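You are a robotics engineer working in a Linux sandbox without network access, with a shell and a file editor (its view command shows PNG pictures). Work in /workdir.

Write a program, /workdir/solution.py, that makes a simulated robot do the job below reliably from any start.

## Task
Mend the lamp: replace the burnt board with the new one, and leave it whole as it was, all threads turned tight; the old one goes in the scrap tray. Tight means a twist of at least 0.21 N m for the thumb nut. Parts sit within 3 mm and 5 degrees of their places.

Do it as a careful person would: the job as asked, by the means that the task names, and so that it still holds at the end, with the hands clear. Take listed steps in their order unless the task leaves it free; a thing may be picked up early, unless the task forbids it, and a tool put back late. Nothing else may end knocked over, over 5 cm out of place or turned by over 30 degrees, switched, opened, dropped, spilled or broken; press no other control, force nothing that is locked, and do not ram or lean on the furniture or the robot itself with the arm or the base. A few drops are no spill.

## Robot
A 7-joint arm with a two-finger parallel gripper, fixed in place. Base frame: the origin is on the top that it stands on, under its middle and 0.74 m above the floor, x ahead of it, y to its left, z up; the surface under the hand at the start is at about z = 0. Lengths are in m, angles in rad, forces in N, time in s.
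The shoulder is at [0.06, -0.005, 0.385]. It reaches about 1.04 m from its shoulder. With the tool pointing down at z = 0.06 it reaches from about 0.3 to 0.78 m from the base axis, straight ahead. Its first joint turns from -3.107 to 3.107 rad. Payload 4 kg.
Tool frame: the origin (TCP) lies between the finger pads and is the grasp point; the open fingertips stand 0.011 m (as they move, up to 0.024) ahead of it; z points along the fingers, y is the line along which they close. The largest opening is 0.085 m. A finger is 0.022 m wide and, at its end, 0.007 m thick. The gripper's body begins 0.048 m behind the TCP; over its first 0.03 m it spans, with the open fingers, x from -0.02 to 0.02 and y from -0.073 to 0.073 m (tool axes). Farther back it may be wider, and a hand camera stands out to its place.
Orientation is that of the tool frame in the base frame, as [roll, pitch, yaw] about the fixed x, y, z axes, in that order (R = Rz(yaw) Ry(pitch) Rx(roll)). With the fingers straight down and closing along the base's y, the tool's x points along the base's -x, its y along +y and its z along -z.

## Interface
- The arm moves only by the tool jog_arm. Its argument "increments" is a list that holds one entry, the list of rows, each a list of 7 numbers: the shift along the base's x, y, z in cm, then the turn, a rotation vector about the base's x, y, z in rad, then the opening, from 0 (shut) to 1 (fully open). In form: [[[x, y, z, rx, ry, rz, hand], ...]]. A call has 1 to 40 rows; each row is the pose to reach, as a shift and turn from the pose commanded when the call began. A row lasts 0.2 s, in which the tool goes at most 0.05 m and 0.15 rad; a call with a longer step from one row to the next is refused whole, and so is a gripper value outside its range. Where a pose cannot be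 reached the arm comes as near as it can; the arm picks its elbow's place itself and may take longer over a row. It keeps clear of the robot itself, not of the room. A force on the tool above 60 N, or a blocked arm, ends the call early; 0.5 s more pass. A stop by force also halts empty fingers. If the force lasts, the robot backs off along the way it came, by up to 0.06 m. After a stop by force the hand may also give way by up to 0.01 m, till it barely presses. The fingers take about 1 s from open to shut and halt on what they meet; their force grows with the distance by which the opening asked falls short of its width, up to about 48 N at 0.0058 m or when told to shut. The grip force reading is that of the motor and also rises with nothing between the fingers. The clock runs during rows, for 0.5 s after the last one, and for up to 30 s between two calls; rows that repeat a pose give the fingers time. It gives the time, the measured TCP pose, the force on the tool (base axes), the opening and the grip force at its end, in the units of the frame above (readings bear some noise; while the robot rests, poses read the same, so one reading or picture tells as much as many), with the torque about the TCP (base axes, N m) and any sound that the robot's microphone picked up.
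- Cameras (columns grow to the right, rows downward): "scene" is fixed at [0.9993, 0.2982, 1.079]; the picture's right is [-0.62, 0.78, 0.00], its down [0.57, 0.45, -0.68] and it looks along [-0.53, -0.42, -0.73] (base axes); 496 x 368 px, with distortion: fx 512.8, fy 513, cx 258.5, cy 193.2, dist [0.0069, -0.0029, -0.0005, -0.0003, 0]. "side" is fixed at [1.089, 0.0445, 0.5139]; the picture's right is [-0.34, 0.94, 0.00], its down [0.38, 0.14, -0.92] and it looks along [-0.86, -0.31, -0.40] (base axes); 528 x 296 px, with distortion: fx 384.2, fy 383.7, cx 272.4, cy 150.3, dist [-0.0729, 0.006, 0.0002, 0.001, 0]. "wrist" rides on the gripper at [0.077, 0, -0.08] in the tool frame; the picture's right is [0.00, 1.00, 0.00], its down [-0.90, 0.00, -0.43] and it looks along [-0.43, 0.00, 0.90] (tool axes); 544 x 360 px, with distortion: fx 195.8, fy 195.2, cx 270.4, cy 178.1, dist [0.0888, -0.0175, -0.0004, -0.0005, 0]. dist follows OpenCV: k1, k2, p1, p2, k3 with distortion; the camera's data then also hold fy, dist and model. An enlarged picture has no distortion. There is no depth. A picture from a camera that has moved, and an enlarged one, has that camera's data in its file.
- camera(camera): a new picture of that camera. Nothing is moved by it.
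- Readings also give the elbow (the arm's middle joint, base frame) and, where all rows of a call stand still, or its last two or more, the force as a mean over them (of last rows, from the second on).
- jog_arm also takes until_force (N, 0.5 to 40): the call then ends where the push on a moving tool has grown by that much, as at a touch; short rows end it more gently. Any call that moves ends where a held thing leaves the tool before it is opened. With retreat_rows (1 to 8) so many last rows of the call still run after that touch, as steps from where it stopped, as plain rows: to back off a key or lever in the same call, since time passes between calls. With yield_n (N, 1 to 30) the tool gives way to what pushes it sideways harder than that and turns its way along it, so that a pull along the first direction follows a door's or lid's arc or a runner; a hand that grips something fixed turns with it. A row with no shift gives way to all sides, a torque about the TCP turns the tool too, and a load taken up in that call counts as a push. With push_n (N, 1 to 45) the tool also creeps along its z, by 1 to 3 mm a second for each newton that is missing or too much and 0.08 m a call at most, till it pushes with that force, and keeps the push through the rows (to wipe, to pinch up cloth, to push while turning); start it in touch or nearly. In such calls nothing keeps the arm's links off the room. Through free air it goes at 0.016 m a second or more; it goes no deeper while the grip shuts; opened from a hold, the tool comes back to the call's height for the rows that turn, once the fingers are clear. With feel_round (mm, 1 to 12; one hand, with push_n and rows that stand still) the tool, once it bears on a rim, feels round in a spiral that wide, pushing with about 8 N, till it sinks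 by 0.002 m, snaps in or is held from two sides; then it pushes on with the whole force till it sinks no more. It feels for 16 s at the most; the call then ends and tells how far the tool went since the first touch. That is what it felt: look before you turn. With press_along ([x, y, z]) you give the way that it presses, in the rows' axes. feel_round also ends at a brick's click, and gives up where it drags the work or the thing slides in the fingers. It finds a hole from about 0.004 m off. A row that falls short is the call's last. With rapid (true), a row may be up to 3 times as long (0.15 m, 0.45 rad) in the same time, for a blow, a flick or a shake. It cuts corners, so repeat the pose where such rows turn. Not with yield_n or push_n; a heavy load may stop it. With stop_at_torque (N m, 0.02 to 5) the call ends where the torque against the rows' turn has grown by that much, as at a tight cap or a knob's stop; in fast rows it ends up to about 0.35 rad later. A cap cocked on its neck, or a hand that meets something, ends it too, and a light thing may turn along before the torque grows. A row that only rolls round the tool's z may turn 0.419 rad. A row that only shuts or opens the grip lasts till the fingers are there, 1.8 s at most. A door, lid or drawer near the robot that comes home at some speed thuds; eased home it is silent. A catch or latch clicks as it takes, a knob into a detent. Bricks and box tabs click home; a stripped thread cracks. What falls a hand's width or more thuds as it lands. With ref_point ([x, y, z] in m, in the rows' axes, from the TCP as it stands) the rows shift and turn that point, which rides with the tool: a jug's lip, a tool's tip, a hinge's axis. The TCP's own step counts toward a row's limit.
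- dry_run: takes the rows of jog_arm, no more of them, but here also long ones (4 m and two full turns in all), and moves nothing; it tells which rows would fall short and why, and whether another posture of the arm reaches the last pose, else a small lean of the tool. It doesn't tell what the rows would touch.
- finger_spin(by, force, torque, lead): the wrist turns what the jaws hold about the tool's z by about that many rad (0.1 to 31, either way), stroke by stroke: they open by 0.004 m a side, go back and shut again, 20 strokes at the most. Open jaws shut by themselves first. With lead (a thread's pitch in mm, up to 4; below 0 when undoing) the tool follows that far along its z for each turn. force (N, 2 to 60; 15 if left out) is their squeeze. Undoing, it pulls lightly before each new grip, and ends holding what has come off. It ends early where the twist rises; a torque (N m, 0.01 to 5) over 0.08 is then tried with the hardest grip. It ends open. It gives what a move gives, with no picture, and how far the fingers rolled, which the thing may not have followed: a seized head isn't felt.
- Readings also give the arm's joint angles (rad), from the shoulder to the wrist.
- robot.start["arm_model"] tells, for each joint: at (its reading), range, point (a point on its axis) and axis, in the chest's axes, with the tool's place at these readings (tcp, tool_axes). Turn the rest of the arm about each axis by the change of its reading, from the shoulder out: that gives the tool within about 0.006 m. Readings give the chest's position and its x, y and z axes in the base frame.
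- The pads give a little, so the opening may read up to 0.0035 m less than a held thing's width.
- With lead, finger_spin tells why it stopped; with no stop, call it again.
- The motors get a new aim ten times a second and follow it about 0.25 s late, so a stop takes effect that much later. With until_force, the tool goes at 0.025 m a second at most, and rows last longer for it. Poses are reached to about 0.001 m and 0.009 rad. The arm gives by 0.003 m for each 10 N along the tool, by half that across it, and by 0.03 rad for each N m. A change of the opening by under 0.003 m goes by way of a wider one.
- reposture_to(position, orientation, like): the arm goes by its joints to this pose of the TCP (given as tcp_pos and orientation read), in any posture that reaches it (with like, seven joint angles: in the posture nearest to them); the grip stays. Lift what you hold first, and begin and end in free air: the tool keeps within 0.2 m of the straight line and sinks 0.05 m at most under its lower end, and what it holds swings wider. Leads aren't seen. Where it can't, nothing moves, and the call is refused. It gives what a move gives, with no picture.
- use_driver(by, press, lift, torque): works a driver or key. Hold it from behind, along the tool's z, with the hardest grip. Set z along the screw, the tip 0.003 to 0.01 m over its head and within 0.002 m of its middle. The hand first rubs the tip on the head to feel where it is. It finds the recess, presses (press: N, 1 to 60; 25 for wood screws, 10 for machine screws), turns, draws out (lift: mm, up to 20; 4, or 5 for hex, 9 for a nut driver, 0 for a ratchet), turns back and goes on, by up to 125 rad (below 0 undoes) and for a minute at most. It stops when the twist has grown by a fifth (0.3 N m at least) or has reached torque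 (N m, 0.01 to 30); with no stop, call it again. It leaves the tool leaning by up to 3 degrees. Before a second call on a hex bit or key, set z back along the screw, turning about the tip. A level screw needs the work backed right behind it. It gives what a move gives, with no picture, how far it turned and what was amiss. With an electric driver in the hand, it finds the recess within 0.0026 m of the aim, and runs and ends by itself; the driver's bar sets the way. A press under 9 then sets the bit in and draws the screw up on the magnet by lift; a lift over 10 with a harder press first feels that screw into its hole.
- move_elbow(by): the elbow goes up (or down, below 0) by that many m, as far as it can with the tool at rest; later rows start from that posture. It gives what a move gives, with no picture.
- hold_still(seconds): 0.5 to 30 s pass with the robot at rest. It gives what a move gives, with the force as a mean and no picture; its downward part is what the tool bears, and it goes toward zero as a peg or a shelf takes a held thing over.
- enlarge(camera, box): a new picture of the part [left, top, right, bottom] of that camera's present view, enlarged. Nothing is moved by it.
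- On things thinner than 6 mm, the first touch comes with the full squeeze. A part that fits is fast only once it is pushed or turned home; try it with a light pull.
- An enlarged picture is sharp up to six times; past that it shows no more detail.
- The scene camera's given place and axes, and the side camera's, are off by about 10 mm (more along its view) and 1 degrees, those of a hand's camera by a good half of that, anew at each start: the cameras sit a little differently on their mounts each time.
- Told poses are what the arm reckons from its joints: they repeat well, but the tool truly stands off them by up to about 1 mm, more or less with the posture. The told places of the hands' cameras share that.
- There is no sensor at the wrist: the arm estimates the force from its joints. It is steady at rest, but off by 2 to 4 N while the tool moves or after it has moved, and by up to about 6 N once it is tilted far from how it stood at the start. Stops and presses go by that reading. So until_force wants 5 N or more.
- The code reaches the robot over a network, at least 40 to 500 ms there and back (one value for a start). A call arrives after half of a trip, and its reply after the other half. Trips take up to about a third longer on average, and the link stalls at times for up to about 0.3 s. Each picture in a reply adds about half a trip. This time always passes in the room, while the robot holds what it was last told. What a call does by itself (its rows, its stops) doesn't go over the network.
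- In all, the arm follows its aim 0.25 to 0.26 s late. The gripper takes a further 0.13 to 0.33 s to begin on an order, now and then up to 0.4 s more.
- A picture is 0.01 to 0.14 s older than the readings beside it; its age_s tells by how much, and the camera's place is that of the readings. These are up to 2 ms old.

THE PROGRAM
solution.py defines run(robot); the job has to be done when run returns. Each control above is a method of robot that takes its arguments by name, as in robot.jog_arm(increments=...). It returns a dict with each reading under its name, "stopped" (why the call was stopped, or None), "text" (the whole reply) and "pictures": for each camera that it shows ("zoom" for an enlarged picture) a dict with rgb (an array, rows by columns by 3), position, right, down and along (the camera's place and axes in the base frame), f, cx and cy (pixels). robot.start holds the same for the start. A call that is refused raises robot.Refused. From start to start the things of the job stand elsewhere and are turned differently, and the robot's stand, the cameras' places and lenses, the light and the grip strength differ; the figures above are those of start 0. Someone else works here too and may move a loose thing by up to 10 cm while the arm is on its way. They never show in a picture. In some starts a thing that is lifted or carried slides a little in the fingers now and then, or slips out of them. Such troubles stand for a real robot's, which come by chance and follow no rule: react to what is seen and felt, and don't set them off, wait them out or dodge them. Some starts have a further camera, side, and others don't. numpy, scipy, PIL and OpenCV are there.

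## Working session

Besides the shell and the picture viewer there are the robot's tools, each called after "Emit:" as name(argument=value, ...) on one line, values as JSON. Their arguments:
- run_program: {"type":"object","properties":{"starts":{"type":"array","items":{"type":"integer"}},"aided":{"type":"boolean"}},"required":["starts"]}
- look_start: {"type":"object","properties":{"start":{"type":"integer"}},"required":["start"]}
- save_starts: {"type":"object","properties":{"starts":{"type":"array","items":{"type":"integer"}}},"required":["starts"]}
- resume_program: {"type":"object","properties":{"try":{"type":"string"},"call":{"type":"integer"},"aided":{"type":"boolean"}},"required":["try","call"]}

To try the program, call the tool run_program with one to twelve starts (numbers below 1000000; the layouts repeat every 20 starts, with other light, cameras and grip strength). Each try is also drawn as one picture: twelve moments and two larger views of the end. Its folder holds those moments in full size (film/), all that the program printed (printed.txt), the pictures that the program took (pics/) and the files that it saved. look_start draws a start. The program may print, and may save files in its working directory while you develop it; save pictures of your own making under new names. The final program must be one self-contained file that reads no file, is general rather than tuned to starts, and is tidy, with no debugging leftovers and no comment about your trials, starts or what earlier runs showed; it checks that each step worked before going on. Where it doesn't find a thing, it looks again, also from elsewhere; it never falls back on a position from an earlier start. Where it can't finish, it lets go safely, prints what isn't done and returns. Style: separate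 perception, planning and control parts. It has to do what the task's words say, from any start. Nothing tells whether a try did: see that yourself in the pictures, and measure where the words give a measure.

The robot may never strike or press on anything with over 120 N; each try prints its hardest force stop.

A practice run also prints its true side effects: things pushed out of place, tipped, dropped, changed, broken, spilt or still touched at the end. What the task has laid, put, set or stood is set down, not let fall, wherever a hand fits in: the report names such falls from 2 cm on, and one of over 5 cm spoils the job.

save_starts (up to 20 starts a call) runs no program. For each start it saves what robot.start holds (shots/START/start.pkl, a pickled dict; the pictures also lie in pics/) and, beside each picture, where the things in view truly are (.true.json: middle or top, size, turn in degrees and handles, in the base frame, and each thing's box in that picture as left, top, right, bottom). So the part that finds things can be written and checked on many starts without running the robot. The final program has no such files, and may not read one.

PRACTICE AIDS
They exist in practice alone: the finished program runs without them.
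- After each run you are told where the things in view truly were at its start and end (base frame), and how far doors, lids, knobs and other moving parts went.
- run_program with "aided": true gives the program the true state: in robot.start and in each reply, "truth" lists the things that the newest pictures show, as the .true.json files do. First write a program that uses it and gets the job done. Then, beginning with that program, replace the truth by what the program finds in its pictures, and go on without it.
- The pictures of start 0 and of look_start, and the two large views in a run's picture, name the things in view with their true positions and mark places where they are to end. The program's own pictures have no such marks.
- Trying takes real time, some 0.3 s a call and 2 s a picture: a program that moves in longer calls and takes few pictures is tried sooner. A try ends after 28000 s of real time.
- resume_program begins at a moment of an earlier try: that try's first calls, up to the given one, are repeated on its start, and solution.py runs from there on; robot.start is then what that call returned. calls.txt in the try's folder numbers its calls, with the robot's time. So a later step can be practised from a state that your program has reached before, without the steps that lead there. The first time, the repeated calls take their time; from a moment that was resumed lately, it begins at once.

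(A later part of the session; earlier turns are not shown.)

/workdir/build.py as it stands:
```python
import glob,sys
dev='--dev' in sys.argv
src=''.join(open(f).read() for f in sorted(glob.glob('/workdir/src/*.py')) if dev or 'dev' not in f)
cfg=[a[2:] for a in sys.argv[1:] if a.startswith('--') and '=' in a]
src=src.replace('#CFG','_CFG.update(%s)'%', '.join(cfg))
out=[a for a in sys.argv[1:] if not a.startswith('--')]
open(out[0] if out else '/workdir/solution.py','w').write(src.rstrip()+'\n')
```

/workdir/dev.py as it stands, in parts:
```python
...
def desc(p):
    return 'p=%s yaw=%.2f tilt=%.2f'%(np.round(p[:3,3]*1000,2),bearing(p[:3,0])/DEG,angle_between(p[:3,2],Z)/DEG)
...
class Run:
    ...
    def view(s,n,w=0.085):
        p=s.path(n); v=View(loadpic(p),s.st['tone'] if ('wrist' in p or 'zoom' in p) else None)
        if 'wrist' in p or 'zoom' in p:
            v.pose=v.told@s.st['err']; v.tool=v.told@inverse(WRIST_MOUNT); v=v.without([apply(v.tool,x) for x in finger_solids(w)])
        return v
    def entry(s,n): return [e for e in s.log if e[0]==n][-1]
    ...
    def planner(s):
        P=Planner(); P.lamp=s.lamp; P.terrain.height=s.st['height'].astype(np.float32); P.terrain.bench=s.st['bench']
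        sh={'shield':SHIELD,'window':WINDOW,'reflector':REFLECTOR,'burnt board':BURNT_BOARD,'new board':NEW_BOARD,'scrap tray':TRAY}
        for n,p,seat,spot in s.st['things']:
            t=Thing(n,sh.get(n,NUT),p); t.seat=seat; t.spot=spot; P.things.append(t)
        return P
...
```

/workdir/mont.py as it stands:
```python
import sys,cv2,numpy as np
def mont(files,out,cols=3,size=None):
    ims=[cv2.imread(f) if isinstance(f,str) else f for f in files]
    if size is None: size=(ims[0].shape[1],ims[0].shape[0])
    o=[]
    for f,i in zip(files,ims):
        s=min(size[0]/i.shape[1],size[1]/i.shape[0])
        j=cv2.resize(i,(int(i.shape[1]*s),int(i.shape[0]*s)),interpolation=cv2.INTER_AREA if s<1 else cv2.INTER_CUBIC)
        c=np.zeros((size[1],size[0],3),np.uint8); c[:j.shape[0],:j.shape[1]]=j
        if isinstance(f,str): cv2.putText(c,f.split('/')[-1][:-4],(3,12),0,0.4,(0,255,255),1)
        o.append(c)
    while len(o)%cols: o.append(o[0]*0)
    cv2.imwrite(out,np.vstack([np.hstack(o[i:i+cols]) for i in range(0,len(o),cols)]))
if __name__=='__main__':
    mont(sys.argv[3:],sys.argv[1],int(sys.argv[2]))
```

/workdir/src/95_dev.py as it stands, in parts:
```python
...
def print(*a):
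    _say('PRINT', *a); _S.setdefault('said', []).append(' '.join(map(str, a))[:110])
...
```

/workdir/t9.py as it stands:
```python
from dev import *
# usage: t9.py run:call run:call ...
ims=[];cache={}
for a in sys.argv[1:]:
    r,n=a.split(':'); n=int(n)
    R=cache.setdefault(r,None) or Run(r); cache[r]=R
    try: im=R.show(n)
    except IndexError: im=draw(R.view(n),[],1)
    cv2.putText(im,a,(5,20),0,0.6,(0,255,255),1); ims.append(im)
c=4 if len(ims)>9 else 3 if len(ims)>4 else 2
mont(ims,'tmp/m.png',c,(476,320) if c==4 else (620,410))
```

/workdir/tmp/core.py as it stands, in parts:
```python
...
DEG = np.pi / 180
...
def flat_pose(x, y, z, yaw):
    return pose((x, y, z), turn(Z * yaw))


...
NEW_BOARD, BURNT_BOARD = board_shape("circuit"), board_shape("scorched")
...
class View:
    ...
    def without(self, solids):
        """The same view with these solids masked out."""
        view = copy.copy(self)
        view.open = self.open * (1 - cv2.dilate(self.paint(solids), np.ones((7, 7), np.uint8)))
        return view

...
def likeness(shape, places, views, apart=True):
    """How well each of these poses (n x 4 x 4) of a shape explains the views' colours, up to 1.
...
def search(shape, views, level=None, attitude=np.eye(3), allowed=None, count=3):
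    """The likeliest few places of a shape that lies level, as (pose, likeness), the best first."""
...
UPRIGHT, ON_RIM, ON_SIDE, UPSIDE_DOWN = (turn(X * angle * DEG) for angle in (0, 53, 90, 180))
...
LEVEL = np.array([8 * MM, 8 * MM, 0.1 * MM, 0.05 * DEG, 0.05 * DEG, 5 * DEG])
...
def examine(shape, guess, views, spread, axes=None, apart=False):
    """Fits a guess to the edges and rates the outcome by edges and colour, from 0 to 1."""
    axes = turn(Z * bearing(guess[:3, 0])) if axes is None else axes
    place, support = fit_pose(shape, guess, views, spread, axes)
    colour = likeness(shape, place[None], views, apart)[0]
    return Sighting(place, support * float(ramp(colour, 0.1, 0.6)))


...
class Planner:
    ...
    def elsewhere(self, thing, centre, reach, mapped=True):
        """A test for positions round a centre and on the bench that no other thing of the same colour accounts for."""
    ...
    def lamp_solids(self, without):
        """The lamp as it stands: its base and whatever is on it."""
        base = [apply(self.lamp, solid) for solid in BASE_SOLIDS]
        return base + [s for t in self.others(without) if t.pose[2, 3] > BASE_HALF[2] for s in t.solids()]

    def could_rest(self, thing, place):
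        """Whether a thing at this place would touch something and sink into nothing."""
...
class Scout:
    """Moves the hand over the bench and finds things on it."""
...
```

Emit:
run_program(starts=[40,42,43,44,45,46,47,48,49,50,53,59], aided=true)

```text
start 40: the program ran to its end; ended at 2223 s after 1174 calls; force stops 0; side effects: none; picture: runs/022_start40/film.png
truly, at the start (base frame, m): board middle [0.49, -0.325, 0.009], turned 53.0 degrees; reflector middle [0.5, -0.187, 0.08], turned -180.0 degrees; lamp window middle [0.5, -0.187, 0.093], turned -180.0 degrees; amber shield middle [0.5, -0.187, 0.096], turned -180.0 degrees; thumb nut middle [0.585, -0.187, 0.113], turned -180.0 degrees; thumb nut middle [0.415, -0.187, 0.113], turned -180.0 degrees; burnt board middle [0.5, -0.187, 0.064], turned -180.0 degrees; scrap top [0.12, -0.24, 0.004], turned -180.0 degrees; lid middle [0.22, -0.05, 0.164], turned 173.0 degrees; full ink bottle middle [0.22, -0.05, 0.084], turned 173.0 degrees
truly, at the end (base frame, m): board middle [0.5, -0.187, 0.064], turned 179.0 degrees; reflector middle [0.5, -0.187, 0.08], turned -180.0 degrees; lamp window middle [0.5, -0.187, 0.093], turned 180.0 degrees; amber shield middle [0.5, -0.187, 0.096], turned 180.0 degrees; thumb nut middle [0.585, -0.187, 0.113], turned -77.0 degrees; thumb nut middle [0.415, -0.187, 0.113], turned 163.0 degrees; burnt board middle [0.122, -0.24, 0.013], turned -180.0 degrees; scrap top [0.119, -0.24, 0.004], turned 180.0 degrees; lid middle [0.22, -0.05, 0.164], turned 173.0 degrees; full ink bottle middle [0.22, -0.05, 0.084], turned 173.0 degrees; leaflet middle [0.376, -0.538, 0.133], turned 172.0 degrees
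13 lines; last: The lamp is mended and the burnt board is in the scrap tray.

start 42: the program ran to its end; ended at 1848 s after 982 calls; force stops 0; side effects: none; picture: runs/022_start42/film.png
truly, at the start (base frame, m): board middle [0.165, 0.246, 0.009], turned 61.0 degrees; reflector middle [0.4, 0.137, 0.08], turned 0.0 degrees; lamp window middle [0.4, 0.137, 0.093], turned 0.0 degrees; amber shield middle [0.4, 0.137, 0.096], turned 0.0 degrees; thumb nut middle [0.315, 0.137, 0.113], turned 0.0 degrees; thumb nut middle [0.485, 0.137, 0.113], turned 0.0 degrees; burnt board middle [0.4, 0.137, 0.064], turned 0.0 degrees; scrap top [0.78, 0.19, 0.004], turned 0.0 degrees; lid middle [0.68, 0.0, 0.164], turned -7.0 degrees; full ink bottle middle [0.68, 0.0, 0.084], turned -7.0 degrees; scrap tray middle [0.78, 0.19, 0.015], turned 0.0 degrees
truly, at the end (base frame, m): board middle [0.4, 0.136, 0.064], turned 0.0 degrees; reflector middle [0.4, 0.137, 0.08], turned 0.0 degrees; lamp window middle [0.401, 0.137, 0.093], turned 0.0 degrees; amber shield middle [0.4, 0.137, 0.096], turned 0.0 degrees; thumb nut middle [0.315, 0.137, 0.113], turned -53.0 degrees; thumb nut middle [0.485, 0.137, 0.113], turned 90.0 degrees; burnt board middle [0.78, 0.189, 0.013], turned 0.0 degrees; scrap top [0.78, 0.19, 0.004], turned 0.0 degrees; lid middle [0.68, 0.0, 0.164], turned -7.0 degrees; full ink bottle middle [0.68, 0.0, 0.084], turned -7.0 degrees; leaflet middle [0.357, 0.481, 0.133], turned 1.0 degrees
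10 lines; last: The lamp is mended and the burnt board is in the scrap tray.

start 43: the program ran to its end; ended at 2017 s after 1050 calls; force stops 0; side effects: none; picture: runs/022_start43/film.png
truly, at the start (base frame, m): board middle [-0.003, 0.257, 0.009], turned 147.0 degrees; reflector middle [0.35, 0.187, 0.08], turned 0.0 degrees; lamp window middle [0.35, 0.187, 0.093], turned 0.0 degrees; amber shield middle [0.35, 0.187, 0.096], turned 0.0 degrees; thumb nut middle [0.265, 0.187, 0.113], turned 0.0 degrees; thumb nut middle [0.435, 0.187, 0.113], turned 0.0 degrees; burnt board middle [0.35, 0.187, 0.064], turned 0.0 degrees; scrap top [0.73, 0.24, 0.004], turned 0.0 degrees; leaflet middle [0.451, 0.527, 0.133], turned 10.0 degrees
truly, at the end (base frame, m): board middle [0.351, 0.187, 0.064], turned 0.0 degrees; reflector middle [0.35, 0.187, 0.08], turned 0.0 degrees; lamp window middle [0.35, 0.187, 0.093], turned 0.0 degrees; amber shield middle [0.351, 0.188, 0.096], turned 0.0 degrees; thumb nut middle [0.17, 0.353, 0.01], turned 113.0 degrees; thumb nut middle [0.437, 0.067, 0.012], turned -99.0 degrees; burnt board middle [0.722, 0.24, 0.013], turned 0.0 degrees; scrap top [0.73, 0.24, 0.004], turned 0.0 degrees; lid middle [0.63, 0.05, 0.164], turned -7.0 degrees; full ink bottle middle [0.63, 0.05, 0.084], turned -7.0 degrees; scrap tray middle [0.73, 0.24, 0.015], turned 0.0 degrees
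15 lines; last: Stopped, because the first thumb nut could not be put where it belongs. Not done: screw on the first thumb nut

start 44: the program ran to its end; ended at 1282 s after 553 calls; force stops 0; side effects: none; picture: runs/022_start44/film.png
truly, at the start (base frame, m): board middle [0.911, -0.161, 0.009], turned 86.0 degrees; reflector middle [0.55, -0.187, 0.08], turned -180.0 degrees; amber shield middle [0.55, -0.187, 0.096], turned -180.0 degrees; thumb nut middle [0.635, -0.187, 0.113], turned 180.0 degrees; thumb nut middle [0.465, -0.187, 0.113], turned 180.0 degrees; burnt board middle [0.55, -0.187, 0.064], turned -180.0 degrees; scrap top [0.17, -0.24, 0.004], turned 180.0 degrees; lid middle [0.27, -0.05, 0.164], turned 173.0 degrees; scrap tray middle [0.17, -0.24, 0.015], turned 180.0 degrees; full ink bottle middle [0.27, -0.05, 0.084], turned 173.0 degrees; leaflet middle [0.609, -0.491, 0.133], turned -179.0 degrees
truly, at the end (base frame, m): board middle [0.748, -0.157, 0.009], turned 94.0 degrees; reflector middle [0.325, -0.349, 0.007], turned 60.0 degrees; lamp window middle [0.552, -0.284, 0.006], turned 179.0 degrees; amber shield middle [0.551, -0.053, 0.007], turned 180.0 degrees; thumb nut middle [0.677, -0.099, 0.012], turned 56.0 degrees; thumb nut middle [0.368, -0.14, 0.012], turned 142.0 degrees; burnt board middle [0.171, -0.242, 0.013], turned 179.0 degrees; scrap top [0.17, -0.24, 0.004], turned 180.0 degrees; leaflet middle [0.609, -0.491, 0.133], turned -179.0 degrees
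4 lines; last: Stopped, because the new board is nowhere to be seen. Not done: fit the new board; fit the reflector; fit the

start 45: the program ran to its end; ended at 983 s after 545 calls; force stops 0; side effects: none; picture: runs/022_start45/film.png
truly, at the start (base frame, m): board middle [0.727, 0.512, 0.009], turned 168.0 degrees; reflector middle [0.521, 0.257, 0.08], turned -135.0 degrees; lamp window middle [0.521, 0.257, 0.093], turned -135.0 degrees; amber shield middle [0.521, 0.257, 0.096], turned -135.0 degrees; thumb nut middle [0.581, 0.317, 0.113], turned -135.0 degrees; thumb nut middle [0.461, 0.197, 0.113], turned -135.0 degrees; burnt board middle [0.521, 0.257, 0.064], turned -135.0 degrees; scrap top [0.29, -0.05, 0.004], turned -135.0 degrees; lid middle [0.226, 0.156, 0.164], turned -142.0 degrees; full ink bottle middle [0.226, 0.156, 0.084], turned -142.0 degrees; scrap tray middle [0.29, -0.05, 0.015], turned -135.0 degrees; leaflet middle [0.777, 0.126, 0.133], turned -150.0 degrees
truly, at the end (base frame, m): board middle [0.727, 0.512, 0.009], turned 168.0 degrees; reflector middle [0.402, 0.457, 0.007], turned -135.0 degrees; lamp window middle [0.406, 0.096, 0.006], turned 165.0 degrees; amber shield middle [0.425, 0.351, 0.007], turned -135.0 degrees; thumb nut middle [0.585, 0.428, 0.01], turned -101.0 degrees; thumb nut middle [0.353, 0.193, 0.01], turned -19.0 degrees; burnt board middle [0.484, 0.186, 0.064], turned -127.0 degrees; scrap top [0.29, -0.05, 0.004], turned -135.0 degrees; lid middle [0.226, 0.156, 0.164], turned -142.0 degrees; leaflet middle [0.777, 0.126, 0.133], turned -150.0 degrees; full ink bottle middle [0.226, 0.156, 0.084], turned -142.0 degrees; scrap tray middle [0.29, -0.05, 0.015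], turned -135.0 degrees
13 lines; last: Stopped, because the burnt board could not be put where it belongs. Not done: put the burnt board in the scrap

start 46: the program ran to its end; ended at 2364 s after 1146 calls; force stops 0; side effects: none; picture: runs/022_start46/film.png
truly, at the start (base frame, m): board middle [0.303, 0.328, 0.009], turned -166.0 degrees; reflector middle [0.4, 0.137, 0.08], turned 0.0 degrees; amber shield middle [0.4, 0.137, 0.096], turned 0.0 degrees; thumb nut middle [0.315, 0.137, 0.113], turned 0.0 degrees; thumb nut middle [0.485, 0.137, 0.113], turned 0.0 degrees; burnt board middle [0.4, 0.137, 0.064], turned 0.0 degrees; scrap top [0.78, 0.19, 0.004], turned 0.0 degrees; lid middle [0.68, 0.0, 0.164], turned -7.0 degrees; full ink bottle middle [0.68, 0.0, 0.084], turned -7.0 degrees
truly, at the end (base frame, m): board middle [0.399, 0.137, 0.064], turned -179.0 degrees; reflector middle [0.4, 0.137, 0.08], turned 0.0 degrees; amber shield middle [0.4, 0.137, 0.096], turned 0.0 degrees; thumb nut middle [0.315, 0.137, 0.113], turned -91.0 degrees; thumb nut middle [0.485, 0.137, 0.113], turned 60.0 degrees; burnt board middle [0.78, 0.189, 0.013], turned 0.0 degrees; scrap top [0.78, 0.19, 0.004], turned 0.0 degrees; lid middle [0.68, 0.0, 0.164], turned -7.0 degrees; full ink bottle middle [0.68, 0.0, 0.084], turned -7.0 degrees; leaflet middle [0.435, 0.506, 0.133], turned -1.0 degrees
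12 lines; last: The lamp is mended and the burnt board is in the scrap tray.

start 47: the program ran to its end; ended at 2833 s after 1228 calls; force stops 0; side effects: none; picture: runs/022_start47/film.png
truly, at the start (base frame, m): board middle [0.861, -0.33, 0.009], turned -156.0 degrees; reflector middle [0.5, -0.187, 0.08], turned -180.0 degrees; lamp window middle [0.5, -0.187, 0.093], turned -180.0 degrees; amber shield middle [0.5, -0.187, 0.096], turned -180.0 degrees; thumb nut middle [0.585, -0.187, 0.113], turned -180.0 degrees; thumb nut middle [0.415, -0.187, 0.113], turned -180.0 degrees; burnt board middle [0.5, -0.187, 0.064], turned -180.0 degrees; scrap top [0.12, -0.24, 0.004], turned -180.0 degrees; lid middle [0.22, -0.05, 0.164], turned 173.0 degrees; full ink bottle middle [0.22, -0.05, 0.084], turned 173.0 degrees
truly, at the end (base frame, m): board middle [0.5, -0.187, 0.064], turned 179.0 degrees; reflector middle [0.5, -0.187, 0.08], turned 180.0 degrees; lamp window middle [0.5, -0.187, 0.093], turned -180.0 degrees; amber shield middle [0.5, -0.187, 0.096], turned -180.0 degrees; thumb nut middle [0.585, -0.187, 0.113], turned -145.0 degrees; thumb nut middle [0.415, -0.187, 0.113], turned 119.0 degrees; burnt board middle [0.122, -0.239, 0.013], turned 180.0 degrees; scrap top [0.119, -0.239, 0.004], turned -180.0 degrees; lid middle [0.22, -0.05, 0.164], turned 173.0 degrees; full ink bottle middle [0.22, -0.05, 0.084], turned 173.0 degrees; leaflet middle [0.421, -0.533, 0.133], turned 170.0 degrees
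12 lines; last: The lamp is mended and the burnt board is in the scrap tray.

start 48: the program ran to its end; ended at 2134 s after 938 calls; force stops 0; side effects: none; picture: runs/022_start48/film.png
truly, at the start (base frame, m): board middle [0.395, -0.038, 0.009], turned -40.0 degrees; reflector middle [0.469, 0.238, 0.08], turned 45.0 degrees; amber shield middle [0.469, 0.238, 0.096], turned 45.0 degrees; thumb nut middle [0.409, 0.178, 0.113], turned 45.0 degrees; thumb nut middle [0.529, 0.299, 0.113], turned 45.0 degrees; burnt board middle [0.469, 0.238, 0.064], turned 45.0 degrees; scrap top [0.7, 0.545, 0.004], turned 45.0 degrees; leaflet middle [0.207, 0.404, 0.133], turned 27.0 degrees; lid middle [0.764, 0.34, 0.164], turned 38.0 degrees
truly, at the end (base frame, m): board middle [0.469, 0.239, 0.064], turned 45.0 degrees; reflector middle [0.469, 0.239, 0.08], turned 45.0 degrees; amber shield middle [0.468, 0.238, 0.096], turned 45.0 degrees; thumb nut middle [0.479, -0.005, 0.01], turned 94.0 degrees; thumb nut middle [0.529, 0.218, 0.012], turned -67.0 degrees; burnt board middle [0.702, 0.546, 0.013], turned 46.0 degrees; scrap top [0.7, 0.545, 0.004], turned 45.0 degrees; lid middle [0.764, 0.34, 0.164], turned 38.0 degrees; full ink bottle middle [0.764, 0.34, 0.084], turned 38.0 degrees; leaflet middle [0.207, 0.404, 0.133], turned 27.0 degrees; scrap tray middle [0.7, 0.545, 0.015], turned 45.0 degrees
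19 lines; last: Stopped, because the first thumb nut could not be put where it belongs. Not done: screw on the first thumb nut

start 49: the program ran to its end; ended at 8325 s after 2843 calls; force stops 0; side effects: uv nut1 on the floor; picture: runs/022_start49/film.png
truly, at the start (base frame, m): board middle [0.762, -0.117, 0.009], turned -162.0 degrees; reflector middle [0.55, -0.187, 0.08], turned -180.0 degrees; lamp window middle [0.55, -0.187, 0.093], turned -180.0 degrees; amber shield middle [0.55, -0.187, 0.096], turned -180.0 degrees; thumb nut middle [0.635, -0.187, 0.113], turned -180.0 degrees; thumb nut middle [0.465, -0.187, 0.113], turned -180.0 degrees; burnt board middle [0.55, -0.187, 0.064], turned -180.0 degrees; scrap top [0.17, -0.24, 0.004], turned -180.0 degrees; lid middle [0.27, -0.05, 0.164], turned 173.0 degrees; scrap tray middle [0.17, -0.24, 0.015], turned -180.0 degrees; full ink bottle middle [0.27, -0.05, 0.084], turned 173.0 degrees
truly, at the end (base frame, m): board middle [0.55, -0.186, 0.064], turned -180.0 degrees; reflector middle [0.55, -0.186, 0.08], turned -180.0 degrees; lamp window middle [0.551, -0.187, 0.093], turned -180.0 degrees; amber shield middle [0.549, -0.186, 0.096], turned -180.0 degrees; thumb nut middle [0.635, -0.187, 0.114], turned 169.0 degrees; burnt board middle [0.172, -0.241, 0.022], turned -180.0 degrees; scrap top [0.17, -0.24, 0.004], turned -180.0 degrees; leaflet middle [0.644, -0.46, 0.133], turned -168.0 degrees
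19 lines; last: Stopped, because the second thumb nut could not be put where it belongs. Not done: screw the second thumb nut

start 50: the program ran to its end; ended at 3306 s after 1351 calls; force stops 2, the hardest at 80 N; side effects: uv nut1 on the floor; picture: runs/022_start50/film.png
truly, at the start (base frame, m): board middle [0.281, -0.095, 0.009], turned -151.0 degrees; reflector middle [0.5, -0.163, 0.08], turned 0.0 degrees; amber shield middle [0.5, -0.163, 0.096], turned 0.0 degrees; thumb nut middle [0.415, -0.163, 0.113], turned 0.0 degrees; thumb nut middle [0.585, -0.163, 0.113], turned 0.0 degrees; burnt board middle [0.5, -0.163, 0.064], turned 0.0 degrees; scrap top [0.88, -0.11, 0.004], turned 0.0 degrees; lid middle [0.78, -0.3, 0.164], turned -7.0 degrees; full ink bottle middle [0.78, -0.3, 0.084], turned -7.0 degrees; leaflet middle [0.404, 0.121, 0.133], turned -7.0 degrees
truly, at the end (base frame, m): board middle [0.501, -0.163, 0.064], turned -180.0 degrees; reflector middle [0.5, -0.163, 0.08], turned 0.0 degrees; amber shield middle [0.499, -0.163, 0.096], turned 0.0 degrees; thumb nut middle [0.353, -0.315, 0.01], turned 51.0 degrees; thumb nut middle [0.868, -0.906, -0.73], turned -97.0 degrees; burnt board middle [0.881, -0.112, 0.013], turned 0.0 degrees; scrap top [0.88, -0.11, 0.004], turned 0.0 degrees; leaflet middle [0.359, 0.099, 0.133], turned -13.0 degrees
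12 lines; last: Stopped, because the first thumb nut could not be put where it belongs. Not done: screw on the first thumb nut

start 53: the program ran to its end; ended at 1852 s after 706 calls; force stops 0; side effects: none; picture: runs/022_start53/film.png
truly, at the start (base frame, m): board middle [0.935, -0.201, 0.009], turned 124.0 degrees; reflector middle [0.55, -0.187, 0.08], turned -180.0 degrees; lamp window middle [0.55, -0.187, 0.093], turned -180.0 degrees; amber shield middle [0.55, -0.187, 0.096], turned -180.0 degrees; thumb nut middle [0.635, -0.187, 0.113], turned -180.0 degrees; thumb nut middle [0.465, -0.187, 0.113], turned -180.0 degrees; burnt board middle [0.55, -0.187, 0.064], turned -180.0 degrees; scrap top [0.17, -0.24, 0.004], turned -180.0 degrees; leaflet middle [0.437, -0.495, 0.133], turned 177.0 degrees; lid middle [0.27, -0.05, 0.164], turned 173.0 degrees; scrap tray middle [0.17, -0.24, 0.015], turned -180.0 degrees; full ink bottle middle [0.27, -0.05, 0.084], turned 173.0 degrees
truly, at the end (base frame, m): board middle [0.528, -0.096, 0.039], turned -48.0 degrees; reflector middle [0.37, -0.262, 0.007], turned 122.0 degrees; lamp window middle [0.584, -0.262, 0.006], turned -177.0 degrees; amber shield middle [0.564, -0.013, 0.007], turned 177.0 degrees; thumb nut middle [0.721, -0.116, 0.012], turned -133.0 degrees; thumb nut middle [0.391, -0.08, 0.012], turned -77.0 degrees; burnt board middle [0.172, -0.24, 0.013], turned 180.0 degrees; scrap top [0.17, -0.24, 0.004], turned -180.0 degrees; lid middle [0.27, -0.05, 0.164], turned 173.0 degrees; full ink bottle middle [0.27, -0.05, 0.084], turned 173.0 degrees
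7 lines; last: Stopped, because the new board is nowhere to be seen. Not done: fit the new board; fit the reflector; fit the

start 59: the program ran to its end; ended at 1255 s after 626 calls; force stops 0; side effects: none; picture: runs/022_start59/film.png
truly, at the start (base frame, m): board middle [0.135, 0.262, 0.009], turned -95.0 degrees; reflector middle [0.38, -0.115, 0.08], turned -45.0 degrees; amber shield middle [0.38, -0.115, 0.096], turned -45.0 degrees; thumb nut middle [0.32, -0.055, 0.113], turned -45.0 degrees; thumb nut middle [0.44, -0.175, 0.113], turned -45.0 degrees; burnt board middle [0.38, -0.115, 0.064], turned -45.0 degrees; scrap top [0.686, -0.346, 0.004], turned -45.0 degrees; leaflet middle [0.526, 0.127, 0.133], turned -56.0 degrees
truly, at the end (base frame, m): board middle [0.38, -0.116, 0.064], turned 135.0 degrees; reflector middle [0.358, -0.206, 0.007], turned -46.0 degrees; lamp window middle [0.539, -0.233, 0.006], turned -105.0 degrees; amber shield middle [0.335, -0.265, 0.007], turned -46.0 degrees; thumb nut middle [0.301, -0.002, 0.01], turned 173.0 degrees; thumb nut middle [0.666, -0.148, 0.01], turned -6.0 degrees; burnt board middle [0.688, -0.348, 0.013], turned -45.0 degrees; scrap top [0.686, -0.346, 0.004], turned -45.0 degrees; lid middle [0.481, -0.41, 0.164], turned -52.0 degrees; full ink bottle middle [0.481, -0.41, 0.084], turned -52.0 degrees; leaflet middle [0.526, 0.127, 0.133], turned -56.0 degrees; scrap tray middle [0.686, -0.346, 0.015], turned -45.0 degrees
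15 lines; last: Stopped, because the reflector could not be put where it belongs. Not done: fit the reflector; fit the window;
```

```bash
cd /workdir; awk -F'[][ ]' '$2>=380' runs/022_start44/log.txt | grep -v "armed\|study" | cut -c1-210
```

```text
[381 745s] hunt new board  q [-0.2  1.2 -0.   1.2 -0.1 -0.1  0.1]
[391 764s]    -> (['(831.8 -154.9 9.0 y83.1 t0.0) q0.87', '(847.3 -156.5 18.0 y-98.0 t90.0) q0.35', '(763.3 -537.1 18.0 y-39.9 t90.0) q0.29'], 'err [ 0.8 -0.9 -0. ] yaw 0.1 true tilt 0')
[400 784s]    -> (['(831.8 -154.8 9.0 y82.9 t0.0) q0.85', '(819.1 -159.0 18.0 y102.4 t90.0) q0.21', '(886.4 -94.4 18.0 y-167.6 t90.0) q0.05'], 'err [ 0.8 -0.8 -0. ] yaw -0.1 true tilt 0')
[400 784s] nudge new board  q [-0.2  1.3 -0.   0.5  0.   1.2  1.2]
[407 805s] hunt new board  q [-0.1  1.1  0.1  1.2 -0.3  0.4  0.2]
[417 825s]    -> (['(756.9 -142.9 9.0 y-101.1 t0.0) q0.84', '(765.5 -527.0 18.0 y-44.8 t90.0) q0.48', '(769.2 -543.9 9.0 y-38.5 t180.0) q0.37'], 'err [-0.1  0.1  0. ] yaw -0.1 true tilt 0')
[426 845s]    -> (['(757.0 -142.8 9.0 y-101.0 t0.0) q0.80', '(744.2 -141.9 17.6 y78.8 t90.0) q0.33', '(759.9 -143.2 9.0 y-97.6 t180.0) q0.06'], 'err [ 0.   0.2 -0. ] yaw 0.0 true tilt 0')
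[426 845s] take new board (754.2 -157.5 25.3 y-101.0 t180.0) 0.058  q [-0.2  1.3  0.1  0.5 -0.1  1.4  1.2]
[430 857s]    confirm NEW_BOARD (757.4 -142.2 9.0 y-101.0 t0.0) q0.85 1 err [ 0.4  0.8 -0. ] yaw 0.0 true tilt 0 
[438 867s]    find_in_hand NEW_BOARD (757.2 -143.3 22.9 y-100.8 t0.5) q0.89 err [ 1.2 -0.3 -0.1] yaw 0.2 true tilt 0 from (757.0 -142.3 22.8 y-101.0 t0.1)
[438 867s]    -> grip x-14.0 y-0.5 z16.0 pitch 0.4 w0.0360
[438 867s] insert (550.9 -187.7 64.0 y-0.4 t0.0)  q [-0.1  1.4  0.4  0.5 -0.4  1.3 -1.4]
[440 867s] INJECTED DROP new board [0.7138, -0.1861, 0.1088]
[440 867s] PRINT Trying again: the thing slipped out of the fingers.
[440 867s] recover  q [-0.2  1.2  0.3  0.8 -0.3  1.2 -0.6]
[441 874s] hunt new board  q [-0.2  1.1  0.3  0.8 -0.3  1.3 -0.6]
[451 891s]    -> (['(756.9 -532.5 9.0 y138.9 t180.0) q0.47', '(758.4 -504.8 17.9 y-45.3 t90.0) q0.15', '(702.4 -496.9 9.1 y23.7 t0.0) q0.00'], 'err [   8.9 -375.5   -0. ] yaw 44.9 true tilt 0')
[460 932s]    -> (['(760.6 -437.8 9.0 y-162.0 t0.2) q0.00', '(777.3 -435.2 9.0 y-25.4 t0.1) q0.00', '(772.2 -456.3 18.2 y166.1 t90.0) q0.00'], 'err [  12.6 -280.8    0. ] yaw -76.0 true tilt 0')
[471 955s]    -> (['(753.3 -515.8 9.0 y158.4 t179.9) q0.10', '(774.5 -155.4 18.0 y-86.7 t90.0) q0.00', '(548.9 -186.3 53.7 y0.0 t8.4) q0.00'], 'err [   5.3 -358.8    0. ] yaw 64.4 true tilt 0')
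[480 996s]    -> (['(748.4 -514.9 9.0 y158.4 t179.8) q0.09', '(566.7 -575.1 9.0 y-14.0 t0.0) q0.07', '(547.7 -186.3 52.3 y-0.0 t8.0) q0.00'], 'err [   0.4 -357.9    0. ] yaw 64.4 true tilt 0')
[489 1037s]    -> (['(756.5 -156.9 18.0 y-89.2 t90.0) q0.35', '(778.1 -573.6 9.0 y92.0 t0.1) q0.26', '(206.9 -233.6 38.7 y-10.2 t170.8) q0.23'], 'err [8.5 0.1 9. ] yaw -3.2 true tilt 0')
[498 1078s]    -> (['(770.9 -185.8 17.8 y-86.6 t90.0) q0.04', '(548.9 -185.6 63.1 y-0.8 t1.0) q0.00'], 'err [ 22.9 -28.8   8.8] yaw -0.6 true tilt 0')
[507 1113s]    -> (['(801.1 -473.0 9.0 y128.3 t0.0) q0.05', '(741.4 -481.7 18.0 y-142.6 t90.0) q0.03', '(834.3 -485.0 18.0 y-56.4 t90.0) q0.01'], 'err [  53.1 -316.    -0. ] yaw 34.3 true tilt 0')
[516 1135s]    -> (['(182.8 -250.8 52.9 y-7.7 t159.7) q0.29', '(200.5 -257.8 40.1 y179.0 t88.6) q0.25', '(550.9 -187.7 64.0 y-0.4 t0.0) q0.00'], 'err [-565.2  -93.8   43.9] yaw 78.3 true tilt 0')
[525 1168s]    -> (['(750.5 -160.5 9.0 y92.2 t0.0) q0.92', '(552.3 -191.8 55.2 y1.7 t8.6) q0.00'], 'err [ 2.5 -3.5 -0. ] yaw -1.8 true tilt 0')
[534 1189s]    -> (['(642.2 -134.9 85.5 y-177.9 t92.8) q0.13', '(779.1 -235.3 18.0 y-85.1 t90.0) q0.03', '(549.3 -185.8 63.3 y-0.7 t1.2) q0.00'], 'err [-105.8   22.1   76.5] yaw 88.1 true tilt 0')
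[543 1221s]    -> (['(744.3 -158.7 18.0 y81.6 t90.0) q0.46', '(739.7 -500.5 18.0 y-42.0 t90.0) q0.16', '(734.3 -524.0 9.0 y-45.3 t179.8) q0.15'], 'err [-3.7 -1.7  9. ] yaw -12.4 true tilt 0')
[552 1261s]    -> (['(742.9 -158.8 18.0 y79.1 t90.0) q0.34', '(768.5 -184.6 17.9 y-90.2 t90.0) q0.02', '(550.0 -185.4 59.2 y-1.5 t5.5) q0.00'], 'err [-5.1 -1.8  9. ] yaw -14.9 true tilt 0')
[553 1282s] PRINT Stopped, because the new board is nowhere to be seen. Not done: fit the new board; fit the reflector; fit the window; fit the shield; screw on the first thumb nut; screw the second thumb nut t
[553 1282s] end; real 1738 s
```

```bash
cd /workdir && python3 t9.py 022_start44:445 022_start44:448 022_start44:451 022_start44:525 022_start44:534 022_start44:552; grep -n "study" runs/022_start44/log.txt | tail -13 | cut -c1-100
```

```text
106:[417 825s] study new board [ 0.757 -0.143  0.009] {'close': True} q [-0.   0.9  0.4  1.1 -0.4  1
118:[441 874s] study new board [ 0.707 -0.174  0.   ] {'close': False} q [-0.2  1.1  0.3  0.8 -0.3  
120:[451 891s] study new board [ 0.757 -0.533  0.009] {'close': True} q [-0.3  1.1 -0.   0.7  0.   1
122:[462 932s] study new board [ 0.737 -0.166  0.009] {'close': False} q [-0.5  0.9  0.4  0.7 -0.4  
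124:[471 955s] study new board [ 0.758 -0.167  0.009] {'close': False} q [-0.4  0.9 -0.2  1.1  0.2  
126:[480 996s] study new board [ 0.551 -0.188 -0.   ] {'close': False} q [-0.1  0.9  0.3  1.  -0.3  
128:[489 1037s] study new board [ 0.757 -0.157  0.018] {'close': True} q [-0.5  0.7 -0.3  1.5  0.2  
130:[498 1078s] study new board [ 0.778 -0.574  0.009] {'close': True} q [-0.2  1.3  0.1  0.5 -0.1  
132:[507 1113s] study new board [ 0.207 -0.234  0.039] {'close': True} q [-0.9  0.8 -0.4  1.1  0.5  
134:[516 1135s] study new board [ 0.251 -0.186 -0.   ] {'close': False} q [-0.8  0.6  0.3  2.2 -0.3 
136:[525 1168s] study new board [ 0.751 -0.161  0.009] {'close': True} q [-0.9  0.2 -0.2  2.3  0.1  
138:[534 1189s] study new board [ 0.851 -0.19  -0.   ] {'close': False} q [-0.2  1.3  0.1  0.5 -0.1 
140:[543 1221s] study new board [ 0.744 -0.159  0.018] {'close': True} q [-0.4  1.  -0.4  1.   0.5  
```

View /workdir/tmp/m.png

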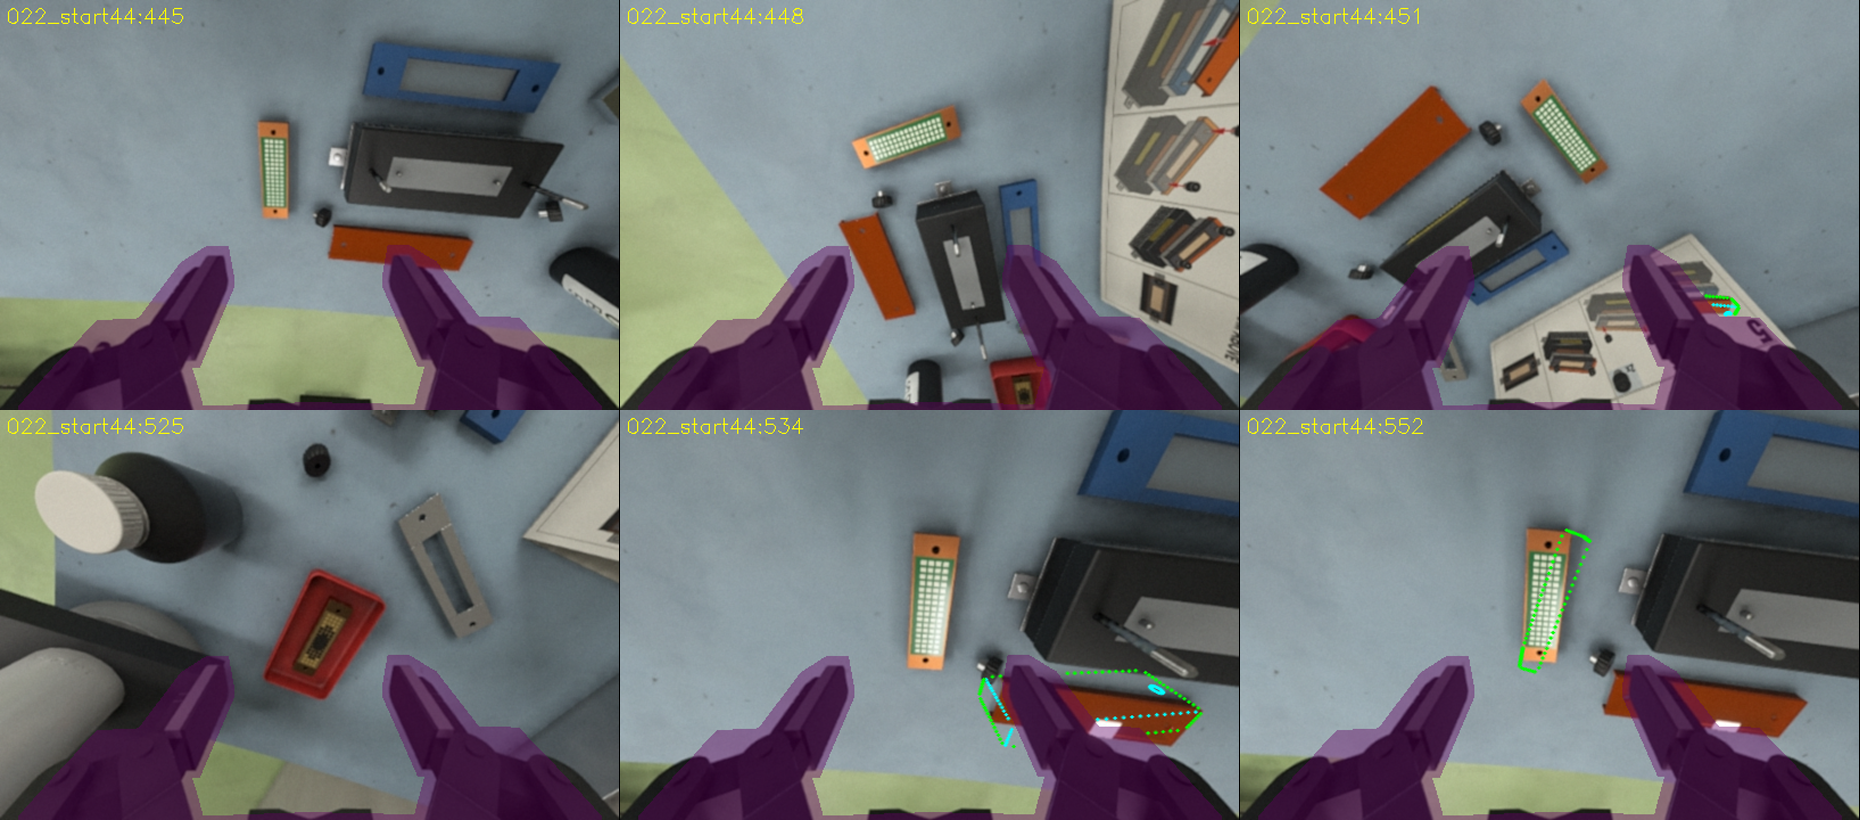

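```bash
cd /workdir && cat > t20.py <<'E'
from dev import *
def setup(r,n):
    R=Run(r); e=R.entry(n); info=e[3]; P=R.planner(); T={t.name:t for t in P.things}
    for nm,p,lost in info['things']: T[nm].pose,T[nm].lost=p,lost
    th=T[info['name']]; th.handled=True
    rows=[l.split() for l in open(R.dir+'/calls.txt') if l.split()[-1] in('camera','enlarge') and int(l.split()[0])<=n]
    kind=rows[-1][-1]; calls=[int(x[0]) for x in rows if x[-1]==kind][-info['views']:]
    S=Scout.__new__(Scout); S.plan=P; views=[R.view(c) for c in calls]
    return R,e,P,T,th,S,views
E
python3 - <<'E'
from t20 import *
R,e,P,T,th,S,views=setup('022_start44',451)
true=flat_pose(.748,-.157,.009,94*DEG)
al=P.elsewhere(th,true[:3,3],0.6)
print(al(true[None,:3,3]),P.could_rest(th,true),likeness(NEW_BOARD,true[None],views),[likeness(NEW_BOARD,true[None],[v],False) for v in views], examine(NEW_BOARD,true,views,LEVEL).quality)
print([(desc(p),s) for p,s in search(NEW_BOARD,views,None,UPRIGHT,al,2)])
vs=[v.without(P.lamp_solids(th)) for v in views]
print([(desc(p),s) for p,s in search(NEW_BOARD,vs,None,UPRIGHT,al,2)])
print([(t.name,desc(t.pose),t.lost) for t in P.things])
mont([np.uint8(np.dstack([v.classes['copper'],v.classes['circuit'],1-v.open])*255) for v in vs],'tmp/m.png',3,(544,360))
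E
```

```text
[ True] False [0.9923] [array([0.9997], dtype=float32), array([0.9771], dtype=float32), array([1.], dtype=float32)] 0.7884597764968655
[('p=[ 750.66 -157.94    9.  ] yaw=92.93 tilt=0.00', 0.996513307094574), ('p=[ 453.   -604.27    9.  ] yaw=39.13 tilt=0.00', 0.24959279596805573)]
[('p=[ 750.66 -157.94    9.  ] yaw=92.93 tilt=0.00', 0.996513307094574), ('p=[ 453.   -604.27    9.  ] yaw=39.13 tilt=0.00', 0.24959279596805573)]
[('shield', 'p=[551.78 -53.2    6.98] yaw=-0.37 tilt=0.00', False), ('window', 'p=[ 552.43 -284.51    6.01] yaw=-1.55 tilt=0.00', False), ('reflector', 'p=[ 325.38 -350.7     7.02] yaw=-120.18 tilt=0.01', False), ('first thumb nut', 'p=[ 717.47 -114.19   10.  ] yaw=-120.36 tilt=0.00', False), ('second thumb nut', 'p=[ 369.06 -140.65   12.4 ] yaw=-52.16 tilt=53.00', False), ('burnt board', 'p=[ 172.16 -243.14   13.04] yaw=-1.20 tilt=0.33', False), ('new board', 'p=[ 707.2  -173.87   92.7 ] yaw=-59.57 tilt=0.59', True), ('scrap tray', 'p=[ 171.22 -240.91   15.36] yaw=179.72 tilt=0.29', False)]
```

View /workdir/tmp/m.png

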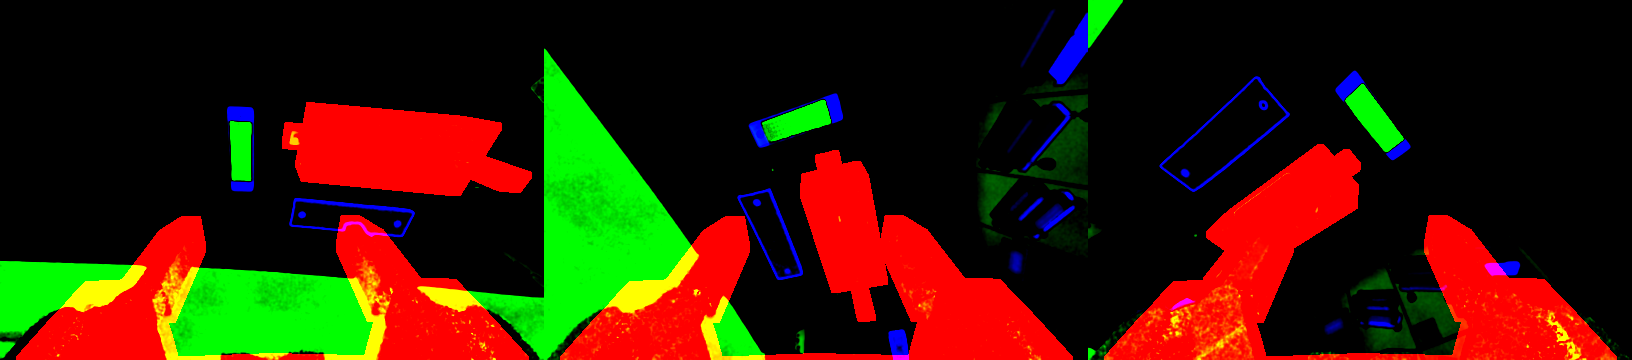

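```bash
cd /workdir && for s in 43 48; do echo "=== $s"; grep -E "PRINT|INJECT|\] (take|nudge|turn_over|insert)|let go" runs/022_start$s/log.txt | tail -32 | cut -c1-140; done
```

```text
=== 43
[563 1047s] PRINT Trying again: the thing slipped out of the fingers.
[586 1099s] take first thumb nut (371.8 333.3 28.4 y103.1 t150.0) 0.05  q [ 1.1  0.8  0.4  2.5  0.4 -0.7  0.8]
[605 1151s] INJECTED DROP first thumb nut [0.3722, 0.3328, 0.1982]
[605 1151s] PRINT Trying again: the thing slipped out of the fingers.
[628 1201s] take first thumb nut (365.4 348.2 27.6 y-65.5 t170.0) 0.05  q [ 1.2  0.8  0.5  2.5  0.4 -0.7  0.7]
[654 1273s]    -> ('let go at (455.2 19.9 16.4 y120.0 t109.0)', 'tool (440.9 12.3 59.7 y30.5 t118.7)')
[676 1315s] take first thumb nut (445.6 20.4 27.6 y40.2 t170.0) 0.05  q [-0.3  0.8 -0.6  1.8  0.5  0.8  0.7]
[691 1343s] PRINT Trying again: the first thumb nut cannot be set down as it is held.
[699 1355s]    -> ('let go at (440.2 66.6 12.3 y89.7 t52.0)', 'tool (444.0 66.7 63.3 y-0.4 t169.8)')
[722 1400s] take first thumb nut (436.6 51.1 27.6 y-48.1 t170.0) 0.05  q [ 0.2  0.7  0.1  1.8 -0.1  0.7 -1.1]
[737 1429s] PRINT Trying again: the first thumb nut cannot be set down as it is held.
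[746 1442s]    -> ('let go at (440.2 66.6 12.4 y89.9 t52.9)', 'tool (443.7 66.5 62.9 y-0.2 t170.2)')
[769 1486s] take first thumb nut (444.1 66.5 27.6 y4.8 t170.0) 0.05  q [ 0.3  0.8  0.2  1.8 -0.2  0.8 -1. ]
[787 1514s] INJECTED DROP first thumb nut [0.4784, 0.1759, 0.1418]
[787 1514s] PRINT Trying again: the thing slipped out of the fingers.
[810 1564s] nudge first thumb nut  q [ 0.4  0.8  0.2  1.7 -0.2  0.9 -1.1]
[839 1641s] take first thumb nut (535.4 165.6 27.5 y41.3 t170.0) 0.05  q [-0.   0.9 -0.6  1.7  0.7  0.8  0.7]
[855 1670s] PRINT Trying again: the first thumb nut cannot be set down as it is held.
[863 1683s]    -> ('let go at (440.2 66.6 12.4 y90.0 t53.0)', 'tool (444.6 66.8 62.4 y-0.4 t169.8)')
[886 1726s] take first thumb nut (444.8 66.4 27.5 y0.1 t170.0) 0.05  q [ 0.3  0.8  0.2  1.8 -0.2  0.8 -1. ]
[902 1756s] PRINT Trying again: the first thumb nut cannot be set down as it is held.
[911 1767s]    -> ('let go at (440.2 66.6 12.4 y90.0 t53.0)', 'tool (444.3 67.1 62.4 y0.5 t169.9)')
[934 1809s] take first thumb nut (444.7 66.6 27.6 y1.7 t170.0) 0.05  q [ 0.4  0.8  0.3  1.8 -0.3  0.8 -0.9]
[950 1840s] PRINT Trying again: the first thumb nut cannot be set down as it is held.
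[959 1852s]    -> ('let go at (440.2 66.6 12.4 y90.0 t53.0)', 'tool (444.5 66.7 62.4 y0.2 t170.1)')
[982 1895s] take first thumb nut (444.9 67.2 27.5 y0.8 t170.0) 0.05  q [ 0.4  0.8  0.4  1.8 -0.3  0.8 -0.9]
[995 1922s] PRINT Trying again: the first thumb nut cannot be set down as it is held.
[1003 1929s] INJECTED DROP first thumb nut [0.4465, 0.0685, 0.0252]
[1028 1976s] take first thumb nut (443.0 66.5 27.6 y1.3 t170.0) 0.05  q [ 0.5  0.8  0.5  1.8 -0.4  0.8 -0.8]
[1043 2002s] PRINT Trying again: the first thumb nut cannot be set down as it is held.
[1046 2005s] INJECTED DROP first thumb nut [0.4445, 0.0665, 0.0393]
[1050 2017s] PRINT Stopped, because the first thumb nut could not be put where it belongs. Not done: screw on the first thumb nut; screw the
=== 48
[613 1243s] take shield (573.9 152.8 21.7 y44.7 t180.0) 0.08  q [ 0.5  0.9  0.4  1.5 -0.4  0.8  0.8]
[625 1260s] insert (468.5 239.1 96.0 y45.0 t0.0)  q [ 0.5  1.   0.3  1.5 -0.5  0.6  0.9]
[630 1266s] INJECTED DROP shield [0.4688, 0.2387, 0.1425]
[630 1266s] PRINT Trying again: the thing slipped out of the fingers.
[654 1357s] take first thumb nut (426.6 46.7 26.1 y14.9 t180.0) 0.05  q [ 0.4  0.8  0.4  1.9 -0.4  0.7  1. ]
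[668 1376s] insert (527.9 298.4 113.0 y74.9 t0.0)  q [ 0.3  0.9  0.2  2.1 -0.8  0.2  0.9]
[670 1376s] INJECTED DROP first thumb nut [0.528, 0.2978, 0.1533]
[670 1376s] PRINT Trying again: the thing slipped out of the fingers.
[699 1448s] take first thumb nut (453.3 400.6 28.4 y-18.5 t160.0) 0.05  q [ 0.7  0.7 -0.3  1.3  0.2  1.2  1.1]
[715 1484s] INJECTED DROP first thumb nut [0.6083, 0.1934, 0.085]
[715 1484s] PRINT Trying again: the thing slipped out of the fingers.
[738 1542s] nudge first thumb nut  q [ 0.7  1.   0.5  1.3 -0.4  1.1 -0.9]
[738 1542s] PRINT Trying again: the first thumb nut lies where the hand cannot get at it.
[760 1609s] nudge first thumb nut  q [ 0.7  1.   0.6  1.3 -0.5  1.1 -0.9]
[760 1609s] PRINT Trying again: the first thumb nut lies where the hand cannot get at it.
[782 1661s] nudge first thumb nut  q [ 0.7  1.   0.6  1.3 -0.5  1.2 -0.8]
[782 1661s] PRINT Trying again: the first thumb nut lies where the hand cannot get at it.
[804 1726s] nudge first thumb nut  q [ 0.7  1.   0.6  1.3 -0.5  1.2 -0.8]
[804 1726s] PRINT Trying again: the first thumb nut lies where the hand cannot get at it.
[826 1791s] nudge first thumb nut  q [ 0.8  1.   0.6  1.3 -0.6  1.2 -0.8]
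[826 1791s] PRINT Trying again: the first thumb nut lies where the hand cannot get at it.
[848 1858s] nudge first thumb nut  q [ 0.8  1.   0.7  1.3 -0.6  1.2 -0.8]
[848 1858s] PRINT Trying again: the first thumb nut lies where the hand cannot get at it.
[870 1924s] nudge first thumb nut  q [ 0.8  1.   0.7  1.3 -0.6  1.2 -0.8]
[870 1924s] PRINT Trying again: the first thumb nut lies where the hand cannot get at it.
[892 1987s] nudge first thumb nut  q [ 0.8  1.1  0.7  1.3 -0.6  1.2 -0.8]
[892 1987s] PRINT Trying again: the first thumb nut lies where the hand cannot get at it.
[914 2039s] nudge first thumb nut  q [ 0.8  1.1  0.8  1.3 -0.7  1.2 -0.7]
[914 2039s] PRINT Trying again: the first thumb nut lies where the hand cannot get at it.
[936 2105s] nudge first thumb nut  q [ 0.8  1.1  0.8  1.3 -0.7  1.2 -0.7]
[936 2105s] PRINT Trying again: the first thumb nut lies where the hand cannot get at it.
[938 2134s] PRINT Stopped, because the first thumb nut could not be put where it belongs. Not done: screw on the first thumb nut; screw the 
```

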